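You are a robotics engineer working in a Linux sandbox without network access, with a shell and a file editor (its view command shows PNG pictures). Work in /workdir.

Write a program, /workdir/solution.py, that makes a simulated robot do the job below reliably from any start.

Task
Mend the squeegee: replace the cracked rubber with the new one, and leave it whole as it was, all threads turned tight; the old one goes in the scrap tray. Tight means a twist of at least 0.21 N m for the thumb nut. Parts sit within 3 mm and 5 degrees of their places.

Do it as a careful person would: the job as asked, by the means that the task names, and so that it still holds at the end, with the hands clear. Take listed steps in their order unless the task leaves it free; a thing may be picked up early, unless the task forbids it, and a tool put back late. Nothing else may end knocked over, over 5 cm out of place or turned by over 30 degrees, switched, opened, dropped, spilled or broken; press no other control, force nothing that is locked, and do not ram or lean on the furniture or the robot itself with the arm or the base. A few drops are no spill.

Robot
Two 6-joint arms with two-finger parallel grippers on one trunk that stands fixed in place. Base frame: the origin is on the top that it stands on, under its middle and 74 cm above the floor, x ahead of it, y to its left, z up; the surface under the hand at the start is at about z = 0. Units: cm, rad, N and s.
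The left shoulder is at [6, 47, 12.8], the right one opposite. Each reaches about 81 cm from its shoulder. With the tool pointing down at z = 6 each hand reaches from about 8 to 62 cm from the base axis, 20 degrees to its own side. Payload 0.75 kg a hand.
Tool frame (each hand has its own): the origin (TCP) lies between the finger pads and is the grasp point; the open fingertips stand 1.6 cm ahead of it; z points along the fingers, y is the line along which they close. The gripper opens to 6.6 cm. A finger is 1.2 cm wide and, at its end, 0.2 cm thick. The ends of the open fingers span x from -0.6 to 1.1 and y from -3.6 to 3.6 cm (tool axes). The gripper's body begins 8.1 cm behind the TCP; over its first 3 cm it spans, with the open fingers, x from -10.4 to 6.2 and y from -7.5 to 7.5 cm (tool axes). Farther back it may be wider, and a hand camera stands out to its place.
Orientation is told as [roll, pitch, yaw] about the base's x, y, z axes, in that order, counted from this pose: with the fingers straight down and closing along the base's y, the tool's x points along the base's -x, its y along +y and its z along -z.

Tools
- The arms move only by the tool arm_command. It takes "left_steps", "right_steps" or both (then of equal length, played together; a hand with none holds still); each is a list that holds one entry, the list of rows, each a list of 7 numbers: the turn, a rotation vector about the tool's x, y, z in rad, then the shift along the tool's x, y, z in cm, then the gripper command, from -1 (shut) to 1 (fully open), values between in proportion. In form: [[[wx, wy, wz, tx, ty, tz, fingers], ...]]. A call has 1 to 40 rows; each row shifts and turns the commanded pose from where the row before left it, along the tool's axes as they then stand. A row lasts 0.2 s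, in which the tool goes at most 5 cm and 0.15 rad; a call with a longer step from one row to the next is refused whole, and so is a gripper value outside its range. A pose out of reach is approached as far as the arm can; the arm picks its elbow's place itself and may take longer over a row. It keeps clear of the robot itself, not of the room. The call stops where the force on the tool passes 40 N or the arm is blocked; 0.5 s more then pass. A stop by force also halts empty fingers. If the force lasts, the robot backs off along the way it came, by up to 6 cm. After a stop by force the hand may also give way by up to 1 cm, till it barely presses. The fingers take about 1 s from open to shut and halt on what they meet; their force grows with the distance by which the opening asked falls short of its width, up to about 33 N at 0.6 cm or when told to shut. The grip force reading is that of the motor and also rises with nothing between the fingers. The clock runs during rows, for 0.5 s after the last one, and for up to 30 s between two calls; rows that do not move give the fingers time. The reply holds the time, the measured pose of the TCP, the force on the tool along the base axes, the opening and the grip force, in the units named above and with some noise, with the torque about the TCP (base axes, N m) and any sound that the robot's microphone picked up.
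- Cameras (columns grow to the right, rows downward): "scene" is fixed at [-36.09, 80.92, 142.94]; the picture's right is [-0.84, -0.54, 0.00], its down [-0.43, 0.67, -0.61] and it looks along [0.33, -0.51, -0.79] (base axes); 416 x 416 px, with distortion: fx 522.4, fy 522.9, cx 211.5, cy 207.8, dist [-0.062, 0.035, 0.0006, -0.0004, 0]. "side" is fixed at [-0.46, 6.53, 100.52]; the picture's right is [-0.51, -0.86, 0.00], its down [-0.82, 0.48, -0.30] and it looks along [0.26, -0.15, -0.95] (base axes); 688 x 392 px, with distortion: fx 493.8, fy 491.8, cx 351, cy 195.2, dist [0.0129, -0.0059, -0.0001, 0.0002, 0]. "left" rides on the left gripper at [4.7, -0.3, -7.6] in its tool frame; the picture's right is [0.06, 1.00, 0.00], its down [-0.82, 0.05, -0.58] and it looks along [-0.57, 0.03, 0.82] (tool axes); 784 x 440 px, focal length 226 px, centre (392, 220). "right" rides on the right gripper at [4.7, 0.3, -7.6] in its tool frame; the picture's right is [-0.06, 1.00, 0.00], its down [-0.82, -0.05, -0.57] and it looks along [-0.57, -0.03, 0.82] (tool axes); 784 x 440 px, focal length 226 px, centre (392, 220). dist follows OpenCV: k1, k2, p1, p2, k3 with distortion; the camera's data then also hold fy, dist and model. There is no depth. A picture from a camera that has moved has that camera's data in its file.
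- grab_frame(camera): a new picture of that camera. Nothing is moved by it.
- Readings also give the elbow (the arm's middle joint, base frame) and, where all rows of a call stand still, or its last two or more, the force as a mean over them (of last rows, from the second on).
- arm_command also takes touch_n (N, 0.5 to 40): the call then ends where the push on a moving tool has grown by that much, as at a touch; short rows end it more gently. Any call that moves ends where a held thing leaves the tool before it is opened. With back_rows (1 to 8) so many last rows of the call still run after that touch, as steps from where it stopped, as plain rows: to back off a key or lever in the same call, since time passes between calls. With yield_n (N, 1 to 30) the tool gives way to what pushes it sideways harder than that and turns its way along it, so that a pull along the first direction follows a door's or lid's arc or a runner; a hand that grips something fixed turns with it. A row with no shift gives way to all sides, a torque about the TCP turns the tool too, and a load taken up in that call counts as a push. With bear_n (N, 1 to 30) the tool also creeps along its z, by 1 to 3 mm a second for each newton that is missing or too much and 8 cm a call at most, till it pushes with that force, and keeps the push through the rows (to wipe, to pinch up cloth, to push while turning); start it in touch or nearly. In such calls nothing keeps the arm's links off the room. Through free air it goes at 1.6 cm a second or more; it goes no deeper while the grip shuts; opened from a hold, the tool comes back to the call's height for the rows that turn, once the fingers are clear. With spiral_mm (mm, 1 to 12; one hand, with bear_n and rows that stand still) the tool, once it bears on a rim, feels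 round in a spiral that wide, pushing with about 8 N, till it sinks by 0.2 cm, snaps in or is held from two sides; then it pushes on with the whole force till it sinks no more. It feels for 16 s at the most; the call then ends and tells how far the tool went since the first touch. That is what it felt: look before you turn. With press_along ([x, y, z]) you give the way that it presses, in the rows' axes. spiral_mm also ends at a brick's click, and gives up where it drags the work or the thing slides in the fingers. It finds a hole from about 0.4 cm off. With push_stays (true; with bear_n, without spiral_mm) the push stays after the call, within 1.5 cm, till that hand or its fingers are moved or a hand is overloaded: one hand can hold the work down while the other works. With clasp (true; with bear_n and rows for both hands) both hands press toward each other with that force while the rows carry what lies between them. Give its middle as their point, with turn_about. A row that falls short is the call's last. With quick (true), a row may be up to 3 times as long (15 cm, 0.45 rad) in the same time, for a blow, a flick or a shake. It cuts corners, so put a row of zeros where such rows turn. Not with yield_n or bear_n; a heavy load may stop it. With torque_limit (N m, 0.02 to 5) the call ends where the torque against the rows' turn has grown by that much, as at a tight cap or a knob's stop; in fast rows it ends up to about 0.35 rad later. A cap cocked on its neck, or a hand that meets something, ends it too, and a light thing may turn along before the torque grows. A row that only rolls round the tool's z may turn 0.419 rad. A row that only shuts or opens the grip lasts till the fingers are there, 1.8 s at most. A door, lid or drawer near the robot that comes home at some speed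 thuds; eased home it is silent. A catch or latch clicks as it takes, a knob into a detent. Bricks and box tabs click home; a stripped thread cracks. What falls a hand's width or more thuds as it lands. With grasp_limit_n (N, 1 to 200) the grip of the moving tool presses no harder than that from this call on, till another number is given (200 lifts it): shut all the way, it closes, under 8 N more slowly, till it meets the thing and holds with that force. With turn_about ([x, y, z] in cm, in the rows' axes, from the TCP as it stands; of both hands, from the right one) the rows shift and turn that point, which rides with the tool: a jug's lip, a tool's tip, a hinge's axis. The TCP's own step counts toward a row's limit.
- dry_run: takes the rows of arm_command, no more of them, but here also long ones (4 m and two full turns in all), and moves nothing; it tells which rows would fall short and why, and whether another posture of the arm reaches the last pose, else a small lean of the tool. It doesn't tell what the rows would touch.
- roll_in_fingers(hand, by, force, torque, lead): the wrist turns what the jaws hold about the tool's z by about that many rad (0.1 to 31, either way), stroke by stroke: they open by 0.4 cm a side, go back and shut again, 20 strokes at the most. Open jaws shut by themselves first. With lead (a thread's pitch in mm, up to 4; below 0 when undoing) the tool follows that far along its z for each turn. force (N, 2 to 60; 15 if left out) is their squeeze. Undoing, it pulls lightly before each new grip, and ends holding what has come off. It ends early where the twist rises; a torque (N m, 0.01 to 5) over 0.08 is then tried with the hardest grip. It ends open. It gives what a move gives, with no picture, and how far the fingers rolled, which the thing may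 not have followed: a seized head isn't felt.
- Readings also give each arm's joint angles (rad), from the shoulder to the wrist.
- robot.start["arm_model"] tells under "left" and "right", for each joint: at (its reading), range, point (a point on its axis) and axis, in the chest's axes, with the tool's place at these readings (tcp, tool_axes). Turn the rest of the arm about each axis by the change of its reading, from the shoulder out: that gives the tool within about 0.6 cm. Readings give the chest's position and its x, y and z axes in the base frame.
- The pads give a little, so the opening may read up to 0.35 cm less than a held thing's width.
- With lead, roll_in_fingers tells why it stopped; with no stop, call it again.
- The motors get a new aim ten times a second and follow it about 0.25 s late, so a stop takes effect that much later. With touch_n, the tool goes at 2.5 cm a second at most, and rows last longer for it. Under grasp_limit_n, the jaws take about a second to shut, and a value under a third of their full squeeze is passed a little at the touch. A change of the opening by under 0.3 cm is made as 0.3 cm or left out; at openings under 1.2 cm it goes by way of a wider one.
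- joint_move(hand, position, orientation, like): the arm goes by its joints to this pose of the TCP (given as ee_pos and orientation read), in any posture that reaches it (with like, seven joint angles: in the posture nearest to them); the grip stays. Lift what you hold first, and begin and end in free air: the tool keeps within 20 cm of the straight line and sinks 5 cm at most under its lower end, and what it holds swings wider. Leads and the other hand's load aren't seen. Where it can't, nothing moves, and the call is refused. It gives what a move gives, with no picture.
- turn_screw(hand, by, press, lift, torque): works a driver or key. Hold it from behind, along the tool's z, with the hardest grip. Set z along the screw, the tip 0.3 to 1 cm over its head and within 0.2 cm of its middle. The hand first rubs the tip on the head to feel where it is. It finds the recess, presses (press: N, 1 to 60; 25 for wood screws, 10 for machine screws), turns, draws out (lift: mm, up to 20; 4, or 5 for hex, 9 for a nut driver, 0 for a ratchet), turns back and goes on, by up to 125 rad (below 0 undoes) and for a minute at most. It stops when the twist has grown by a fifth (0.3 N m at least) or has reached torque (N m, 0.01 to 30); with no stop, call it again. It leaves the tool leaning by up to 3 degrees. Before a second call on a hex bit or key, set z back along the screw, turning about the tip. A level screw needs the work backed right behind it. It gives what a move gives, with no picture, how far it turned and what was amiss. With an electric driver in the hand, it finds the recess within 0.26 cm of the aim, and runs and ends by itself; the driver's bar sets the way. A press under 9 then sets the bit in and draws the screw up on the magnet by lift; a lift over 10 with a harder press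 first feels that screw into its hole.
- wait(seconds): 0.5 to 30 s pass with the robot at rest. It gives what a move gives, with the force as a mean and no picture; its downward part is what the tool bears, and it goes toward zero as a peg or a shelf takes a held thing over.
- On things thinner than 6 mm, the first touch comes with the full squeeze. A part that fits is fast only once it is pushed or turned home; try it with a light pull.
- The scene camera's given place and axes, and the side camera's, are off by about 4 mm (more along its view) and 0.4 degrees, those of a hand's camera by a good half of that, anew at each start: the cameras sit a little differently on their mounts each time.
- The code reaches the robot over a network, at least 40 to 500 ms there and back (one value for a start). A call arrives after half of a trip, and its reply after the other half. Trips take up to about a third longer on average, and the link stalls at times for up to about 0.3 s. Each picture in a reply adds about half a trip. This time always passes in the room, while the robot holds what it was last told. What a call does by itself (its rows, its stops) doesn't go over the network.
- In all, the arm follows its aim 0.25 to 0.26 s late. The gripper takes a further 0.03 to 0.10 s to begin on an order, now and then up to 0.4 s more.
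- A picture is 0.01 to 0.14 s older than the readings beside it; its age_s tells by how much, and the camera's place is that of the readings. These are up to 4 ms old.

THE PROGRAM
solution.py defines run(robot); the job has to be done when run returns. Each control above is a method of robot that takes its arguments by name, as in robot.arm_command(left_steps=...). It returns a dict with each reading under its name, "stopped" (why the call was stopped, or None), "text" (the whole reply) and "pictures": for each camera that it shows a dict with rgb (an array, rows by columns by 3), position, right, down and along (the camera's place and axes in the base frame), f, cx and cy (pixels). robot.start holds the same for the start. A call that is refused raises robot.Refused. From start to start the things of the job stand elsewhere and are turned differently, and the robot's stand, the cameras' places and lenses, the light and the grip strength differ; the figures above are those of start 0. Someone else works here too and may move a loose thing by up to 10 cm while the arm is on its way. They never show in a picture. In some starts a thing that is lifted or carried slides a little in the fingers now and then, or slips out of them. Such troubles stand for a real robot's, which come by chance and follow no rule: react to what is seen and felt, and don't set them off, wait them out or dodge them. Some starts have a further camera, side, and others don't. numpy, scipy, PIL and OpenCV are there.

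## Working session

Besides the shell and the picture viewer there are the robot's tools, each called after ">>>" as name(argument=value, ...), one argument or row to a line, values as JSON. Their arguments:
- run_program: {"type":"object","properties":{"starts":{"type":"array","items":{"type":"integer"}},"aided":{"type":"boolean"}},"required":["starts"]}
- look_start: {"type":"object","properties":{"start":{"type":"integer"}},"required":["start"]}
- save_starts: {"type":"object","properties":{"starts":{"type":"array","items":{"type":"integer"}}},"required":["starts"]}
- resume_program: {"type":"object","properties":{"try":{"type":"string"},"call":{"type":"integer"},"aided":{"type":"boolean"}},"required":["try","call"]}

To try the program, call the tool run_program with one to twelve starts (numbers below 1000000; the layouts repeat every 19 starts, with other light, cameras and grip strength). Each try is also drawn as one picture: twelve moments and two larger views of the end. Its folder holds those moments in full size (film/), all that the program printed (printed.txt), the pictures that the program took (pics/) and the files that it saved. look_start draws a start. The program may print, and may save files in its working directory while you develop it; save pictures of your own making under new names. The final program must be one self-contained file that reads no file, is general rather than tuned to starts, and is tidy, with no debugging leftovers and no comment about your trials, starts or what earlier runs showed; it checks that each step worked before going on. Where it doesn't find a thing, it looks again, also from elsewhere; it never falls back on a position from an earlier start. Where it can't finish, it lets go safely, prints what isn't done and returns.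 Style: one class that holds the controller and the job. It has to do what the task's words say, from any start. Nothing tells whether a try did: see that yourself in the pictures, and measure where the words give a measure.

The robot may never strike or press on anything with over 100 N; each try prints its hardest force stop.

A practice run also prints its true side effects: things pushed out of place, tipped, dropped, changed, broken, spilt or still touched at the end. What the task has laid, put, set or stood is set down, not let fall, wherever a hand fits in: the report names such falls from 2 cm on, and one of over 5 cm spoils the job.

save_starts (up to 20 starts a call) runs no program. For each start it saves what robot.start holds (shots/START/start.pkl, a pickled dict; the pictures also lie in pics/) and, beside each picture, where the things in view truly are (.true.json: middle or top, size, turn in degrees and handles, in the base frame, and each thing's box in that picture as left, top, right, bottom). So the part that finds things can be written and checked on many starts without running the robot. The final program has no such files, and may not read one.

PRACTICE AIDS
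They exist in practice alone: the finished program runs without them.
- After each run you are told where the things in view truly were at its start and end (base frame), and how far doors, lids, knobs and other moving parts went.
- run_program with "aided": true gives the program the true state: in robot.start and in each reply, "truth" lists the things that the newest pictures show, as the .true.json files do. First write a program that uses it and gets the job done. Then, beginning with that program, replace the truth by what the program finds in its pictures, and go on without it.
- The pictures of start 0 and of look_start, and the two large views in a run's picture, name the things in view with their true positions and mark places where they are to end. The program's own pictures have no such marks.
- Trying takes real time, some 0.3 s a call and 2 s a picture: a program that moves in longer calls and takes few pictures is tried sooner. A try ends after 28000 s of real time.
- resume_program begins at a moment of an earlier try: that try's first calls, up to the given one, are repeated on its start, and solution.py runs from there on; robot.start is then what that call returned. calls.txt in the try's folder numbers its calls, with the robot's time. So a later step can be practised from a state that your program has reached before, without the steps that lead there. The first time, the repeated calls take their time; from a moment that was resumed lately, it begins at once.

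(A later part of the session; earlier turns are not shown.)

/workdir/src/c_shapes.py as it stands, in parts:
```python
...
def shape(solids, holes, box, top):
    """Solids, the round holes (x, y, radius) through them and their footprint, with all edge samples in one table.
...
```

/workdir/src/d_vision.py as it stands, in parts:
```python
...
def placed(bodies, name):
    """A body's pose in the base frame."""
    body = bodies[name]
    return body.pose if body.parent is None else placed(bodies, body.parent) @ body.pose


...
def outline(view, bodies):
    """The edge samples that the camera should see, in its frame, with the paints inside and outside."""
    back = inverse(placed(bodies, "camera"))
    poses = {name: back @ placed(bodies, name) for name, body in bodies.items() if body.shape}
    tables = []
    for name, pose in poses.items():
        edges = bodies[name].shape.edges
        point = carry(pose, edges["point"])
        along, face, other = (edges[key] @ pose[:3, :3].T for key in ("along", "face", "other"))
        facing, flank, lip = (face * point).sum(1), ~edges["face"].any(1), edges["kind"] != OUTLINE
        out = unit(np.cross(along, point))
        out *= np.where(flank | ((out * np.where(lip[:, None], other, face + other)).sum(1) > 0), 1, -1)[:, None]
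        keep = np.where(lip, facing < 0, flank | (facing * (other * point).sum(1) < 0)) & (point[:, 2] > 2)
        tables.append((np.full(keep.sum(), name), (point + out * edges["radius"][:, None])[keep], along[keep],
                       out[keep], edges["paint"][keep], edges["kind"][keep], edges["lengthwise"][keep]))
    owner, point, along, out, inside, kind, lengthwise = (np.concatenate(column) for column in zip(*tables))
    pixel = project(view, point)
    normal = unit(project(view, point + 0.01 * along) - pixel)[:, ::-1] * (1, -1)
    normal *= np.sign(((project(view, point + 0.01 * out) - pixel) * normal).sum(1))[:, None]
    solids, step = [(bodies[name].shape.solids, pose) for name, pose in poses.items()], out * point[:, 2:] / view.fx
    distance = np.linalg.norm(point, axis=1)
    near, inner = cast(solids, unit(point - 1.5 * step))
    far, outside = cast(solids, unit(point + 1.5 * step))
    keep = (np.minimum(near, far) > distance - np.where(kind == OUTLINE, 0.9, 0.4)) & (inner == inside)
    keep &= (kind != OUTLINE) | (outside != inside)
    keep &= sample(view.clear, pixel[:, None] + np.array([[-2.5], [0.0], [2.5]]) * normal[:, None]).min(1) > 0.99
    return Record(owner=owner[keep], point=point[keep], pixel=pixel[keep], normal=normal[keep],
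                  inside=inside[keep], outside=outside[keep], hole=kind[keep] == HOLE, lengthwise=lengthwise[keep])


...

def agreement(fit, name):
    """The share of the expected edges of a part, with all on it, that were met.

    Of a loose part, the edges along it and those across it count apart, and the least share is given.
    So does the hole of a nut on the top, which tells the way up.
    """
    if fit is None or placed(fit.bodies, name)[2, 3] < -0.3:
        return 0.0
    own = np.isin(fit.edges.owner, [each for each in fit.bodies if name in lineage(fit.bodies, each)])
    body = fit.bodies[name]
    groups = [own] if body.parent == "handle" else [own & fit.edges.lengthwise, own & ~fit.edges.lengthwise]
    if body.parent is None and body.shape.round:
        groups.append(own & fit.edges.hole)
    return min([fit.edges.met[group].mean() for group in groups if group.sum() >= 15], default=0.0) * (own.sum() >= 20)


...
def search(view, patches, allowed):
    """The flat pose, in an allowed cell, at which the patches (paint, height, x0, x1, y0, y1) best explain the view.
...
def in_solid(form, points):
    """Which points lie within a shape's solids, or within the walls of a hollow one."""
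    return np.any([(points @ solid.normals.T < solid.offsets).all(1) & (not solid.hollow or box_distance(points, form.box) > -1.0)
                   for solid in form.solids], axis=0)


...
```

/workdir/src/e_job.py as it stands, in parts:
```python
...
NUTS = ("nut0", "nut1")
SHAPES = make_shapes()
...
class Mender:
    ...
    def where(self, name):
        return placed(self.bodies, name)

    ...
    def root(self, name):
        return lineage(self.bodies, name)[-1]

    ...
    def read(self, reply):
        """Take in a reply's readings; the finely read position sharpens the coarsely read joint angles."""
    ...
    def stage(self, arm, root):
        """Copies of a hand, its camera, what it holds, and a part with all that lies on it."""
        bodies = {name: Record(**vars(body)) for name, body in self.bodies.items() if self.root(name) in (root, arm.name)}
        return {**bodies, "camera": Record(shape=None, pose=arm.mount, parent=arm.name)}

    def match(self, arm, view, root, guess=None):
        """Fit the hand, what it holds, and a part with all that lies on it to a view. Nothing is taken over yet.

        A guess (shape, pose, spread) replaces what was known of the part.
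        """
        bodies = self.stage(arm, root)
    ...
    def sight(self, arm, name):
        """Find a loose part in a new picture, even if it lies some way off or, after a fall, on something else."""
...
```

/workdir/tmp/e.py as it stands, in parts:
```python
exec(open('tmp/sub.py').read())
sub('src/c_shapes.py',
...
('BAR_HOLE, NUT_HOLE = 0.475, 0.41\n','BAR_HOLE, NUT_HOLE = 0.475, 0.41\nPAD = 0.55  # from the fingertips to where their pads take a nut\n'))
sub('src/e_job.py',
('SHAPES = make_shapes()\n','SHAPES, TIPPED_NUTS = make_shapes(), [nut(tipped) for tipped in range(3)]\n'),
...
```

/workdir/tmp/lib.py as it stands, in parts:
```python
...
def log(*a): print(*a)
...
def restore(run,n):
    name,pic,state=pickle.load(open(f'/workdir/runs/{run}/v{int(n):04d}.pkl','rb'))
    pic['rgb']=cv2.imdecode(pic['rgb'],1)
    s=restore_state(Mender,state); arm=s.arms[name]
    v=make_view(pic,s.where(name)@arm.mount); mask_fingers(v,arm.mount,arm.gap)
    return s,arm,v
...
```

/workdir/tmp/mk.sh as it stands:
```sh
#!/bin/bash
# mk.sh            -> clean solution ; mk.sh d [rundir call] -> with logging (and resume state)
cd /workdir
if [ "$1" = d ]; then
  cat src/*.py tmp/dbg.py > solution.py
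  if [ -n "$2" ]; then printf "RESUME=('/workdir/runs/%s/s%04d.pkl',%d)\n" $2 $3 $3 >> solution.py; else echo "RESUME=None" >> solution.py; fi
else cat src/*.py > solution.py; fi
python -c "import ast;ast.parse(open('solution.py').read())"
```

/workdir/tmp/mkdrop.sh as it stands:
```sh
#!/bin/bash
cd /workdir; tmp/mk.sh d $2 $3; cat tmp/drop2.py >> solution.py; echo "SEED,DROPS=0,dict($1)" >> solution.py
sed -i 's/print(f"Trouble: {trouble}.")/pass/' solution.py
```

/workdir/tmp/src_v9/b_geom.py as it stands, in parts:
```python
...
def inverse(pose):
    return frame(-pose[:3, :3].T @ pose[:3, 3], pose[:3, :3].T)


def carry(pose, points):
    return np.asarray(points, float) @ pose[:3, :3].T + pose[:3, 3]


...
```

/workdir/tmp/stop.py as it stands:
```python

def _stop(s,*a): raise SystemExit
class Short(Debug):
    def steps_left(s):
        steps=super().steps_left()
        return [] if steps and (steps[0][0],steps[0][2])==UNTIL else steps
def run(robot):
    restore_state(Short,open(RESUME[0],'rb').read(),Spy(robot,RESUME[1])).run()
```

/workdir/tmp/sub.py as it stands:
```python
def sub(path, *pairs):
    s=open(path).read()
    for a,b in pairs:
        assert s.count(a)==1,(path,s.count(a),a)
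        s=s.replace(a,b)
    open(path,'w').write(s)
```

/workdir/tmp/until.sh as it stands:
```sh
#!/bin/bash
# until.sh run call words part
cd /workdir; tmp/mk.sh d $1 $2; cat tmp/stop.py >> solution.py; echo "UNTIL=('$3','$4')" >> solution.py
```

```bash
cd /workdir && grep -E "^!!|^== (turn_over|take_off|deliver|lose|find|set_down|slip_on|approach)|       nut0(~| None| left| right)|-> (left|right) .*cost|grab (left|right)" runs/050_start202/log.txt | sed -E 's/ +/ /g; s/grab (left|right)//' | cut -c1-90 | tr '\n' '|' | sed 's/|==/\n==/g' | cut -c1-330
```

```text
== find nut0 @517|#520 | nut0~90 None [39.77, -9.64, -0.09, -3.77, 0.97, 52.11]
== turn_over nut0 @520
== take_off nut0 @520| -> right 0.91 cost 0.3 0.0 True
== approach right nut0 0.909573925335061 .. @520|#523 |!! TROUBLE in approach the first thumb nut isn't where it was
== find nut0 @523|#526 | nut0~90 None [39.63, -9.41, -0.11, -3.76, 1.02, 52.78]
== turn_over nut0 @526
== take_off nut0 @526| -> right 0.92 cost 6.2 0.0 True
== approach right nut0 0.9212711347909419 .. @526|#529 |!! TROUBLE in approach the first thumb nut isn't where it was
== find nut0 @529|#532 | nut0~90 None [39.6, -9.37, -0.12, -3.74, 1.08, 53.73]
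== turn_over nut0 @532
== take_off nut0 @532| -> right 0.94 cost 12.2 0.0 True
== approach right nut0 0.9376865944849584 .. @532|#535 | nut0~90 None [40.42, -8.49, -0.0, -0.0, 0.0, 51.41]|#538 |!! TROUBLE in approach the first thumb nut doesn't show where it should be
== turn_over nut0 @539
== take_off nut0 @539| -> right 0.9 cost 18.0 0.0 True
== approach right nut0 0.8972048132911592 .. @539|#542 | nut0~90 None [40.46, -8.48, -0.0, -0.0, 0.0, 51.14]|#545 |!! TROUBLE in approach the first thumb nut doesn't show where it should be
== turn_over nut0 @546
== take_off nut0 @546| -> right 0.89 cost 21.0 0.0 True
== approach right nut0 0.8925954248378476 .. @546|#549 | nut0~90 None [40.48, -8.45, -0.0, -0.0, 0.01, 51.26]|#552 |!! TROUBLE in approach the first thumb nut doesn't show where it should be
== turn_over nut0 @553
== take_off nut0 @553| -> right 0.89 cost 27.0 0.0 True
== approach right nut0 0.8946228007147372 .. @553|#556 | nut0~153 None [40.35, -8.99, -0.21, 10.26, 11.04, -146.32]|!! TROUBLE in approach the first thumb nut has been moved
== turn_over nut0 @556
== take_off nut0 @556| -> right 0.59 cost 34.6 0.0 True
== approach right nut0 0.5878644403575461 .. @556|#559 | nut0~153 None [40.35, -9.09, -0.17, 11.79, 10.47, -145.85]|#562 | nut0~153 None [40.28, -9.23, -0.06, 12.63, 9.02, -145.01]|#564 |!! TROUBLE in approach the first thumb nut doesn't show where it should be
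== turn_over nut0 @565
== take_off nut0 @565| -> right 0.61 cost 38.0 0.0 True
== approach right nut0 0.6107745153481896 .. @565|#568 | nut0~153 None [40.3, -9.2, -0.06, 12.8, 9.07, -145.0]|#571 | nut0~153 None [40.25, -9.29, -0.03, 13.36, 8.47, -144.86]|#576 |!! TROUBLE in approach the first thumb nut doesn't show where it should be
== turn_over nut0 @577
== take_off nut0 @577| -> right 0.61 cost 44.0 0.0 True
== approach right nut0 0.6132962987506612 .. @577|#580 | nut0~153 None [40.27, -9.28, -0.03, 13.44, 8.79, -144.77]|#584 | nut0~153 None [40.23, -9.34, -0.02, 13.82, 8.18, -144.73]|#587 | nut0~153 None [40.28, -9.34, 0.06, 14.14, 8.29, -144.31]|#590 | nut0~153 right [0.24, -0.16, 1.92, -179.85, -1.06, -0.53]
== set_down right nut0 .. @592|#595 | nut0~153 right [0.01, -0.03, 2.39, -179.6, -1.49, -0.56]
== lose nut0 @601|!! TROUBLE in set_down the first thumb nut doesn't lie where it was put
== find nut0 @601|#604 | nut0~90 None [36.31, -52.66, -0.0, -0.0, -0.0, -88.12]
== turn_over nut0 @604
== take_off nut0 @604| -> right 4.75 cost 0.2 0.0 True
== approach right nut0 4.745138622105387 .. @604|#607 | nut0~90 None [36.27, -52.62, -0.0, -0.0, -0.0, -85.19]|#610 | nut0~90 None [36.27, -52.59, -0.0, -0.0, -0.01, -84.97]|#612 | nut0~90 None [36.28, -52.57, -0.0, 0.0, -0.01, -84.84]|#617 | nut0~90 right [-0.05, -0.01, 2.5, 179.98, 0.01, 179.98]
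== set_down right nut0 .. @619|#622 | nut0~90 right [-0.05, -0.01, 2.5, 179.98, 0.1, 179.97]|#628 | nut0~90 None [36.02, -52.92, -0.0, 0.0, -0.0, 77.58]
== approach right nut0 1.354009645721006 .. @628|#631 | nut0~90 None [36.04, -52.91, -0.0, 0.0, -0.01, 77.56]|#634 | nut0~90 None [36.07, -52.87, -0.0, 0.0, -0.01, 77.55]|#636 | nut0~90 None [36.05, -52.86, -0.0, 0.0, -0.01, 77.49]|#641 | nut0~90 right [-0.93, -0.01, 2.11, -179.84, 40.43, -179.89]
== set_down right nut0 .. @641|#644 | nut0 right [0.56, -0.02, 1.6, -179.76, -48.58, 179.87]|#650 | nut0 None [36.02, -52.69, -0.0, -0.0, -0.0, 78.17]|#652 | nut0 None [36.0, -52.68, -0.0, -0.0, -0.0, 80.1]
== deliver nut0 @652| -> right 1.4 cost 0.1 0.0 True
== approach right nut0 1.3979763412858928 .. @652|#655 | nut0 None [35.98, -52.7, -0.0, -0.0, -0.0, 81.46]|#658 | nut0 None [35.9, -52.72, 0.0, -0.0, 0.0, 83.15]|#660 | nut0 None [35.9, -52.7, 0.0, -0.0, 0.0, 83.83]|#663 | nut0 right [-0.07, -0.02, 2.18, 179.91, 0.53, 180.0]
== slip_on right nut0 @663|#664 |#667 | nut0 right [0.0, -0.01, 2.06, 179.74, -0.24, -180.0]|#668 | nut0 right [0.0, -0.01, 2.06, 179.7, -0.21, -180.0] on handle [-4.46, 2.31, 6.01, 1.22, 1|#673 | nut0 right [0.02, -0.01, 2.05, 179.73, -0.61, -180.0] on handle [-4.96, 0.1, 4.92, 0.06, |#676 | nut0 right [0.01, -0.01, 2.06, 179.6
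```

```bash
cd /workdir && export OMP_NUM_THREADS=1 && cp -r src tmp/src_v10 && python - <<'E'
exec(open('tmp/sub.py').read())
sub('src/e_job.py',('''        """Copies of a hand, its camera, what it holds, and a part with all that lies on it."""
        bodies = {name: Record(**vars(body)) for name, body in self.bodies.items() if self.root(name) in (root, arm.name)}
''','''        """Copies of a hand, its camera, what it holds, and a part with all that lies on it.

        The squeegee may hide a fallen part or lie behind it, so it is then added as scenery without edges.
        """
        bodies = {name: Record(**vars(body)) for name, body in self.bodies.items() if self.root(name) in (root, arm.name)}
        if root in self.fallen and "handle" in arm.knows:
            bodies.update({f"{name} as scenery": Record(shape=Record(solids=SHAPES[name].solids, edges=None), pose=self.where(name), parent=None)
                           for name in SHAPES if self.root(name) == "handle"})
'''))
sub('src/d_vision.py',('''        edges = bodies[name].shape.edges
''','''        edges = bodies[name].shape.edges
        if edges is None:
            continue
'''))
E
cat > tmp/scen.py <<'E'
# replay sight() on stored views of fallen parts near the handle, with and without scenery
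exec(open('/workdir/tmp/lib.py').read())
import re
from multiprocessing import Pool
TN={'old':'cracked','new':'new rubber','strip':'clamp','nut0':'thumb','nut1':'thumb'}
cases=[]; cnt={}
for f in sorted(glob.glob('/workdir/runs/03[1-9]_*/log.txt')+glob.glob('/workdir/runs/04*/log.txt')):
    L=open(f).read().split('\n'); run=f.split('/')[-2]; fallen=set()
    for i,l in enumerate(L):
        m=re.match(r'== (lose|find) (\w+)',l)
        if m: fallen.add(m[2])
        m=re.match(r'== (set_down|slip_on) \w+ (\w+)',l)
        if m: fallen.discard(m[2])
        m=re.match(r'== sight \w+ (\w+) @',l)
        if m and m[1] in fallen and m[1] in TN:
            g=re.match(r'#(\d+) grab',L[i+1]); T=[re.search(r'(\[.*?\]) (\S+) (\S+)',x).groups() for x in L[i+2:i+11] if x.strip().startswith('TRUE '+TN[m[1]])]
            if g and T:
                k=(run[4:],m[1],str(T)); cnt[k]=cnt.get(k,0)+1
                if cnt[k]<=2: cases.append((run,int(g[1]),m[1],[(eval(c),float(t)) for c,_,t in T]))
def one(c):
    run,n,name,T=c; out=[]
    for scen in (0,1):
        s,arm,v=restore(run,n); s.view_from=lambda arm:v
        if name not in s.fallen or 'handle' not in arm.knows: return None
        cen,tilt=min(T,key=lambda t:np.linalg.norm(np.array(t[0])[:2]-s.where(name)[:2,3]))
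        if np.linalg.norm(np.array(cen)[:2]-s.where('handle')[:2,3])>16: return None
        if not scen: arm.knows.discard('handle')
        got=[]; acc=s.accept; s.accept=lambda arm,f:(got.append(f),acc(arm,f))
        if not s.sight(arm,name): out.append(None); continue
        b=s.bodies[name]; P=s.where(name)@b.shape.lie; m=carry(P,(0,0,.75 if name in NUTS else SHAPES[name].middle))
        t=np.degrees(np.arccos(np.clip(P[2,2],-1,1)))
        e=abs(t-tilt) if name in NUTS else abs(min(t,180-t)-min(tilt,180-tilt))
        out.append((round(e),round(float(m[2]-cen[2]),1),round(float(np.linalg.norm(m[:2]-cen[:2])),1),round(float(agreement(got[0],name)),2)))
    return run[:3]+run[-3:],n,name,tilt,out
with Pool(2) as p: R=[r for r in p.map(one,cases,4) if r]
kind=lambda o:'none' if o is None else 'good' if o[0]<=12 and abs(o[1])<.5 and o[2]<2.2 else 'BAD'
import collections
print(len(R),collections.Counter((kind(r[4][0]),kind(r[4][1])) for r in R))
print('mean agreement',[np.mean([r[4][i][3] for r in R if kind(r[4][0])==kind(r[4][1])=='good']).round(3) for i in (0,1)])
for r in R:
    if kind(r[4][0])!=kind(r[4][1]): print(*r)
E
time timeout 570 python tmp/scen.py
```

```text
214 Counter({('good', 'good'): 168, ('BAD', 'BAD'): 14, ('none', 'none'): 13, ('good', 'BAD'): 8, ('BAD', 'good'): 3, ('none', 'BAD'): 3, ('good', 'none'): 2, ('BAD', 'none'): 2, ('none', 'good'): 1})
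mean agreement [np.float64(0.905), np.float64(0.918)]
031120 310 strip 47.0 [(8, 0.1, 0.6, 0.9), None]
031120 315 strip 47.0 [(0, 0.0, 0.6, 0.93), (47, -1.7, 1.1, 0.96)]
031123 93 nut0 0.0 [(90, -2.7, 3.4, 0.59), (3, -0.2, 1.2, 1.0)]
035132 479 strip 45.0 [(7, -0.2, 1.0, 0.94), None]
035132 498 strip 45.0 [(45, 0.9, 1.3, 0.87), None]
035132 626 strip 26.0 [(0, -0.1, 0.8, 0.52), (24, -1.0, 1.0, 0.97)]
035136 529 strip 30.0 [(20, -0.0, 0.1, 0.77), (0, 0.0, 0.2, 0.94)]
035137 485 nut0 90.0 [(12, 0.1, 0.9, 0.79), (43, -0.4, 0.7, 0.81)]
035137 551 nut0 90.0 [(30, -0.6, 1.3, 0.92), (1, -0.1, 0.3, 0.94)]
035138 512 strip 0.0 [None, (0, -2.4, 1.7, 0.55)]
035139 495 new 0.0 [(1, 0.1, 0.5, 0.94), (0, -2.4, 2.0, 0.89)]
035139 604 strip 0.0 [None, (0, -4.3, 3.5, 0.74)]
039136 539 strip 27.0 [(1, 0.1, 0.2, 0.51), (27, -1.4, 0.3, 0.82)]
045201 489 strip 180.0 [(87, -0.6, 1.5, 0.38), None]
045202 377 strip 11.0 [None, (1, 0.1, 0.6, 0.97)]
045202 421 strip 0.0 [None, (0, -2.4, 2.1, 0.4)]
045203 358 strip 27.0 [(1, 0.0, 0.5, 0.64), (27, -1.4, 0.5, 0.9)]
045206 443 strip 23.0 [(1, 0.1, 0.5, 1.0), (23, -1.0, 0.7, 0.89)]
045206 461 strip 169.0 [(0, 0.1, 0.5, 1.0), (11, -1.6, 0.6, 0.92)]
real	4m14.175s
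user	7m58.574s
sys	0m1.502s
```

```bash
cd /workdir && export OMP_NUM_THREADS=1 && python - <<'E'
exec(open('tmp/sub.py').read())
sub('src/d_vision.py',('''    if fit is None or placed(fit.bodies, name)[2, 3] < -0.3:
        return 0.0
''','''    if fit is None or is_sunk(fit.bodies, name):
        return 0.0
'''),('''def agreement(fit, name):''','''def is_sunk(bodies, name):
    """Whether a part is placed where it can't be: in the top or in the scenery."""
    pose, form = placed(bodies, name), bodies[name].shape
    core = carry(pose @ form.lie, [(side * (1.0 if form.paint == "brass" else 7.0), 0, form.middle) for side in (-1, 1)])
    return pose[2, 3] < -0.3 or any(in_solid(body.shape, carry(inverse(body.pose), core)).any()
                                    for body in bodies.values() if body.shape and body.shape.edges is None)


def agreement(fit, name):'''))
E
time timeout 570 python tmp/scen.py
```

```text
214 Counter({('good', 'good'): 165, ('none', 'none'): 15, ('BAD', 'BAD'): 13, ('good', 'none'): 10, ('BAD', 'none'): 4, ('good', 'BAD'): 3, ('BAD', 'good'): 2, ('none', 'BAD'): 1, ('none', 'good'): 1})
mean agreement [np.float64(0.916), np.float64(0.92)]
031120 310 strip 47.0 [(8, 0.1, 0.6, 0.9), None]
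031123 93 nut0 0.0 [(90, -2.7, 3.4, 0.59), None]
035132 479 strip 45.0 [(7, -0.2, 1.0, 0.94), None]
035132 498 strip 45.0 [(45, 0.9, 1.3, 0.87), None]
035132 626 strip 26.0 [(0, -0.1, 0.8, 0.52), None]
035132 637 strip 26.0 [(0, -0.2, 0.8, 0.52), None]
035132 649 strip 26.0 [(0, -0.2, 0.9, 0.52), None]
035132 665 strip 26.0 [(0, -0.3, 0.9, 0.52), None]
035132 676 strip 26.0 [(0, -0.3, 1.1, 0.54), None]
035132 688 strip 26.0 [(1, -0.3, 1.3, 0.52), None]
035132 702 strip 26.0 [(0, -0.3, 1.0, 0.52), None]
035136 529 strip 30.0 [(20, -0.0, 0.1, 0.77), (0, 0.0, 0.2, 0.94)]
035137 485 nut0 90.0 [(12, 0.1, 0.9, 0.79), (43, -0.4, 0.7, 0.81)]
035137 551 nut0 90.0 [(30, -0.6, 1.3, 0.92), (1, -0.1, 0.3, 0.94)]
035139 604 strip 0.0 [None, (0, -4.3, 3.5, 0.74)]
036137 554 nut0 90.0 [(0, -0.8, 0.6, 0.85), None]
045201 489 strip 180.0 [(87, -0.6, 1.5, 0.38), None]
045202 377 strip 11.0 [None, (1, 0.1, 0.6, 0.97)]
045206 443 strip 23.0 [(1, 0.1, 0.5, 1.0), (23, -1.0, 0.7, 0.89)]
045207 657 nut1 147.0 [(2, 0.2, 0.3, 0.87), None]
045207 660 nut1 147.0 [(2, 0.2, 0.3, 0.83), (66, 0.1, 0.2, 0.58)]
real	4m30.533s
user	8m31.806s
sys	0m1.513s
```

```bash
cd /workdir && cp tmp/src_v10/*.py src/ && tmp/until.sh 045_start203 343 fit nut0; tail -1 solution.py
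```

```text
UNTIL=('fit','nut0')
```

>>> resume_program(
  try="045_start203",
  call=343,
)

```text
start 203: the program ran to its end; ended at 794 s after 76 calls; force stops 0; side effects: none; picture: runs/051_start203/film.png
truly, at the start (base frame, cm): squeegee handle middle [21.4, -16.3, 2.2], turned -99.0 degrees; new rubber middle [26.6, -36.1, 0.5], turned -142.0 degrees; clamp strip middle [18.1, -15.8, 2.2], turned -99.0 degrees; thumb nut middle [18.9, -10.9, 3.3], turned -99.0 degrees; thumb nut middle [17.4, -20.8, 3.3], turned -99.0 degrees; cracked rubber middle [16.8, -15.6, 1.4], turned -99.0 degrees; scrap top [22.6, 8.9, 0.4], turned -106.0 degrees; squeegee leaflet middle [54.7, -23.7, 13.3], turned -101.0 degrees; lid middle [62.0, 74.0, 8.1], turned -80.0 degrees; empty brown ink tub middle [62.0, 74.0, 4.1], turned -80.0 degrees
truly, at the end (base frame, cm): squeegee handle middle [22.0, -16.5, 2.2], turned -98.0 degrees; new rubber middle [17.3, -15.9, 1.4], turned -98.0 degrees; clamp strip middle [18.8, -16.1, 2.2], turned -98.0 degrees; thumb nut middle [32.0, -14.3, 0.8], turned 17.0 degrees; thumb nut middle [20.3, -32.7, 0.8], turned -46.0 degrees; cracked rubber middle [21.6, 10.1, 0.9], turned -111.0 degrees; scrap top [22.5, 8.7, 0.4], turned -106.0 degrees; squeegee leaflet middle [54.7, -23.7, 13.3], turned -101.0 degrees; lid middle [62.0, 74.0, 8.1], turned -80.0 degrees
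Trouble: the clamp strip doesn't lie where it was put.
The squeegee is mended.
```

```bash
cd /workdir && tmp/mkdrop.sh "old=1,new=1,strip=2,nut0=1,nut1=2" && tail -3 solution.py
```

```text
    if RESUME: restore_state(Dropper,open(RESUME[0],'rb').read(),Spy(robot,RESUME[1])).run()
    else: Dropper(Spy(robot)).run()
SEED,DROPS=0,dict(old=1,new=1,strip=2,nut0=1,nut1=2)
```

>>> run_program(
  starts=[208,209,210,211,212,213,214,215],
)

```text
start 208: the program ran to its end; ended at 1418 s after 880 calls; force stops 0; side effects: none; picture: runs/052_start208/film.png
truly, at the start (base frame, cm): squeegee handle middle [18.6, -12.0, 2.2], turned -26.0 degrees; new rubber middle [37.5, -37.1, 0.5], turned -75.0 degrees; clamp strip middle [17.2, -14.9, 2.2], turned -26.0 degrees; thumb nut middle [12.7, -12.7, 3.3], turned -26.0 degrees; thumb nut middle [21.7, -17.1, 3.3], turned -26.0 degrees; cracked rubber middle [16.6, -16.2, 1.4], turned -26.0 degrees; scrap top [8.2, 21.3, 0.4], turned -79.0 degrees; lid middle [52.0, 79.0, 8.1], turned -80.0 degrees; empty brown ink tub middle [52.0, 79.0, 4.1], turned -80.0 degrees; squeegee leaflet middle [44.2, -3.1, 13.3], turned -98.0 degrees
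truly, at the end (base frame, cm): squeegee handle middle [19.3, -10.2, 2.2], turned -27.0 degrees; new rubber middle [17.3, -14.3, 1.3], turned -27.0 degrees; clamp strip middle [17.8, -13.2, 2.2], turned -27.0 degrees; thumb nut middle [13.4, -10.9, 3.3], turned 91.0 degrees; thumb nut middle [22.3, -15.4, 3.3], turned 91.0 degrees; cracked rubber middle [8.0, 21.6, 0.9], turned -80.0 degrees; scrap top [8.2, 21.4, 0.4], turned -80.0 degrees; scrap tray middle [8.2, 21.4, 1.3], turned -80.0 degrees; lid middle [52.0, 79.0, 8.1], turned -80.0 degrees; empty brown ink tub middle [52.0, 79.0, 4.1], turned -80.0 degrees
The squeegee is mended.

start 209: the program ran to its end; ended at 1484 s after 802 calls; force stops 0; side effects: none; picture: runs/052_start209/film.png
truly, at the start (base frame, cm): squeegee handle middle [28.7, -7.7, 2.2], turned -112.0 degrees; new rubber middle [24.8, -29.3, 0.5], turned -131.0 degrees; clamp strip middle [25.7, -6.5, 2.2], turned -112.0 degrees; thumb nut middle [27.5, -1.8, 3.3], turned -112.0 degrees; thumb nut middle [23.8, -11.1, 3.3], turned -112.0 degrees; cracked rubber middle [24.4, -5.9, 1.4], turned -112.0 degrees; scrap top [32.6, 21.9, 0.4], turned -79.0 degrees; scrap tray middle [32.6, 21.9, 1.3], turned -79.0 degrees; squeegee leaflet middle [54.8, -5.0, 13.3], turned -85.0 degrees
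truly, at the end (base frame, cm): squeegee handle middle [28.5, -8.0, 2.2], turned -117.0 degrees; new rubber middle [24.4, -6.0, 1.3], turned -117.0 degrees; clamp strip middle [25.7, -6.5, 2.2], turned -117.0 degrees; thumb nut middle [27.8, -2.1, 3.3], turned -99.0 degrees; thumb nut middle [23.3, -11.0, 3.3], turned 52.0 degrees; cracked rubber middle [31.1, 21.5, 0.9], turned -86.0 degrees; scrap top [32.6, 21.9, 0.4], turned -79.0 degrees; scrap tray middle [32.6, 21.9, 1.3], turned -79.0 degrees
The squeegee is mended.

start 210: the program ran to its end; ended at 1781 s after 1023 calls; force stops 0; side effects: none; picture: runs/052_start210/film.png
truly, at the start (base frame, cm): squeegee handle middle [25.0, 4.3, 2.2], turned -81.0 degrees; new rubber middle [34.4, -32.1, 0.5], turned 105.0 degrees; clamp strip middle [21.8, 3.8, 2.2], turned -81.0 degrees; thumb nut middle [21.0, 8.8, 3.3], turned -81.0 degrees; thumb nut middle [22.5, -1.1, 3.3], turned -81.0 degrees; cracked rubber middle [20.4, 3.6, 1.4], turned -81.0 degrees; scrap top [28.9, 31.5, 0.4], turned -96.0 degrees; squeegee leaflet middle [58.5, 7.9, 13.3], turned -78.0 degrees; scrap tray middle [28.9, 31.5, 1.3], turned -96.0 degrees
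truly, at the end (base frame, cm): squeegee handle middle [26.5, 4.6, 2.2], turned -85.0 degrees; new rubber middle [22.0, 4.2, 1.3], turned -85.0 degrees; clamp strip middle [23.3, 4.2, 2.2], turned -85.0 degrees; thumb nut middle [22.8, 9.3, 3.3], turned -119.0 degrees; thumb nut middle [23.7, -0.7, 3.3], turned 38.0 degrees; cracked rubber middle [28.9, 31.7, 0.9], turned -96.0 degrees; scrap top [29.0, 31.5, 0.4], turned -96.0 degrees; scrap tray middle [29.0, 31.5, 1.3], turned -96.0 degrees
The squeegee is mended.

start 211: the program ran to its end; ended at 2148 s after 1246 calls; force stops 0; side effects: none; picture: runs/052_start211/film.png
truly, at the start (base frame, cm): squeegee handle middle [37.0, 1.9, 2.2], turned -8.0 degrees; new rubber middle [27.0, -29.7, 0.5], turned -25.0 degrees; clamp strip middle [36.6, -1.3, 2.2], turned -8.0 degrees; thumb nut middle [31.6, -0.6, 3.3], turned -8.0 degrees; thumb nut middle [41.5, -2.0, 3.3], turned -8.0 degrees; cracked rubber middle [36.4, -2.7, 1.4], turned -8.0 degrees; scrap top [43.6, 22.4, 0.4], turned -90.0 degrees; scrap tray middle [43.6, 22.4, 1.3], turned -90.0 degrees; squeegee leaflet middle [62.9, -2.3, 13.3], turned -96.0 degrees
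truly, at the end (base frame, cm): squeegee handle middle [40.1, 2.2, 2.2], turned -36.0 degrees; new rubber middle [37.5, -1.5, 1.3], turned -36.0 degrees; clamp strip middle [38.3, -0.5, 2.2], turned -36.0 degrees; thumb nut middle [34.2, 2.5, 3.3], turned -115.0 degrees; thumb nut middle [42.3, -3.3, 3.3], turned -39.0 degrees; cracked rubber middle [43.3, 22.2, 0.9], turned -89.0 degrees; scrap top [43.5, 22.4, 0.4], turned -90.0 degrees; scrap tray middle [43.5, 22.4, 1.3], turned -90.0 degrees
The squeegee is mended.

start 212: the program ran to its end; ended at 738 s after 438 calls; force stops 2, the hardest at 44 N; side effects: none; picture: runs/052_start212/film.png
truly, at the start (base frame, cm): squeegee handle middle [11.9, -18.2, 2.2], turned -83.0 degrees; new rubber middle [30.6, -6.8, 0.5], turned -164.0 degrees; clamp strip middle [8.7, -18.5, 2.2], turned -83.0 degrees; thumb nut middle [8.1, -13.6, 3.3], turned -83.0 degrees; thumb nut middle [9.2, -23.5, 3.3], turned -83.0 degrees; cracked rubber middle [7.3, -18.7, 1.4], turned -83.0 degrees; scrap top [15.4, 17.4, 0.4], turned -81.0 degrees; lid middle [57.0, 79.0, 8.1], turned -80.0 degrees; empty brown ink tub middle [57.0, 79.0, 4.1], turned -80.0 degrees; squeegee leaflet middle [53.4, -9.2, 13.3], turned -89.0 degrees
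truly, at the end (base frame, cm): squeegee handle middle [12.6, -17.5, 2.2], turned -85.0 degrees; new rubber middle [8.0, -17.9, 1.4], turned -85.0 degrees; clamp strip middle [3.3, -15.2, 0.4], turned -85.0 degrees; thumb nut middle [22.7, -17.7, 0.8], turned 32.0 degrees; thumb nut middle [22.7, -28.6, 0.8], turned 10.0 degrees; cracked rubber middle [15.4, 17.5, 0.9], turned 99.0 degrees; scrap top [15.4, 17.4, 0.4], turned -81.0 degrees; scrap tray middle [15.4, 17.4, 1.3], turned -81.0 degrees; lid middle [57.0, 79.0, 8.1], turned -80.0 degrees
Not done: fit the clamp strip; fit the first thumb nut; screw down the first thumb nut; fit the second thumb nut; screw down the second thumb nut; tighten again the first thumb nut; tighten again the second thumb nut; check the squeegee; check the scrap tray.

start 213: the program ran to its end; ended at 1617 s after 917 calls; force stops 0; side effects: none; picture: runs/052_start213/film.png
truly, at the start (base frame, cm): squeegee handle middle [35.1, 3.7, 2.2], turned -55.0 degrees; new rubber middle [26.5, -24.7, 0.5], turned 129.0 degrees; clamp strip middle [32.5, 1.9, 2.2], turned -55.0 degrees; thumb nut middle [29.6, 5.9, 3.3], turned -55.0 degrees; thumb nut middle [35.4, -2.2, 3.3], turned -55.0 degrees; cracked rubber middle [31.3, 1.0, 1.4], turned -55.0 degrees; scrap top [32.0, 29.3, 0.4], turned -110.0 degrees; scrap tray middle [32.0, 29.3, 1.3], turned -110.0 degrees; squeegee leaflet middle [56.8, 8.8, 13.3], turned -89.0 degrees
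truly, at the end (base frame, cm): squeegee handle middle [35.8, 3.1, 2.2], turned -69.0 degrees; new rubber middle [31.5, 1.5, 1.3], turned -69.0 degrees; clamp strip middle [32.8, 2.0, 2.2], turned -69.0 degrees; thumb nut middle [31.0, 6.6, 3.3], turned -28.0 degrees; thumb nut middle [34.5, -2.7, 3.3], turned -167.0 degrees; cracked rubber middle [32.0, 29.3, 0.9], turned -110.0 degrees; scrap top [32.0, 29.3, 0.4], turned -110.0 degrees; scrap tray middle [32.0, 29.3, 1.3], turned -110.0 degrees
The squeegee is mended.

start 214: the program ran to its end; ended at 1683 s after 980 calls; force stops 1, the hardest at 44 N; side effects: none; picture: runs/052_start214/film.png
truly, at the start (base frame, cm): squeegee handle middle [15.0, -23.1, 2.2], turned -98.0 degrees; new rubber middle [32.0, -24.3, 0.5], turned -47.0 degrees; clamp strip middle [11.8, -22.7, 2.2], turned -98.0 degrees; thumb nut middle [12.5, -17.7, 3.3], turned -98.0 degrees; thumb nut middle [11.1, -27.6, 3.3], turned -98.0 degrees; cracked rubber middle [10.4, -22.5, 1.4], turned -98.0 degrees; scrap top [24.2, -0.5, 0.4], turned 17.0 degrees; lid middle [62.0, 79.0, 8.1], turned -80.0 degrees
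truly, at the end (base frame, cm): squeegee handle middle [16.5, -23.0, 2.2], turned -107.0 degrees; new rubber middle [12.2, -21.6, 1.3], turned -107.0 degrees; clamp strip middle [13.5, -22.0, 2.2], turned -107.0 degrees; thumb nut middle [14.9, -17.3, 3.3], turned 142.0 degrees; thumb nut middle [11.9, -26.8, 3.3], turned 92.0 degrees; cracked rubber middle [24.4, -0.4, 0.9], turned -163.0 degrees; scrap top [24.2, -0.3, 0.4], turned 17.0 degrees
The squeegee is mended.

start 215: the program ran to its end; ended at 1307 s after 768 calls; force stops 0; side effects: none; picture: runs/052_start215/film.png
truly, at the start (base frame, cm): squeegee handle middle [20.6, -2.9, 2.2], turned -62.0 degrees; new rubber middle [16.8, -23.1, 0.5], turned 30.0 degrees; clamp strip middle [17.7, -4.4, 2.2], turned -62.0 degrees; thumb nut middle [15.4, 0.0, 3.3], turned -62.0 degrees; thumb nut middle [20.1, -8.8, 3.3], turned -62.0 degrees; cracked rubber middle [16.5, -5.0, 1.4], turned -62.0 degrees; scrap top [16.0, 24.3, 0.4], turned -81.0 degrees; squeegee leaflet middle [50.5, 8.6, 13.3], turned -83.0 degrees; scrap tray middle [16.0, 24.3, 1.3], turned -81.0 degrees
truly, at the end (base frame, cm): squeegee handle middle [20.1, -3.3, 2.2], turned -80.0 degrees; new rubber middle [15.6, -4.1, 1.3], turned -80.0 degrees; clamp strip middle [16.8, -4.0, 2.2], turned -80.0 degrees; thumb nut middle [16.0, 1.0, 3.3], turned -101.0 degrees; thumb nut middle [17.8, -8.8, 3.3], turned -48.0 degrees; cracked rubber middle [16.0, 24.3, 0.9], turned -81.0 degrees; scrap top [16.1, 24.3, 0.4], turned -81.0 degrees; scrap tray middle [16.1, 24.3, 1.3], turned -81.0 degrees
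The squeegee is mended.
```

```bash
cd /workdir && cat tmp/mk.sh && tmp/mk.sh && wc solution.py && wc src/*.py && ls runs | tail -12
```

```text
#!/bin/bash
# mk.sh            -> clean solution ; mk.sh d [rundir call] -> with logging (and resume state)
cd /workdir
if [ "$1" = d ]; then
  cat src/*.py tmp/dbg.py > solution.py
  if [ -n "$2" ]; then printf "RESUME=('/workdir/runs/%s/s%04d.pkl',%d)\n" $2 $3 $3 >> solution.py; else echo "RESUME=None" >> solution.py; fi
else cat src/*.py > solution.py; fi
python -c "import ast;ast.parse(open('solution.py').read())"
 1747 11230 92744 solution.py
   12    75   455 src/a_head.py
   79   308  2772 src/b_geom.py
  180  1270  9425 src/c_shapes.py
  368  2621 20462 src/d_vision.py
  593  3921 32124 src/e_job.py
  515  3035 27506 src/f_job.py
 1747 11230 92744 total
048_start205
049_start201
050_start202
051_start203
052_start208
052_start209
052_start210
052_start211
052_start212
052_start213
052_start214
052_start215
```

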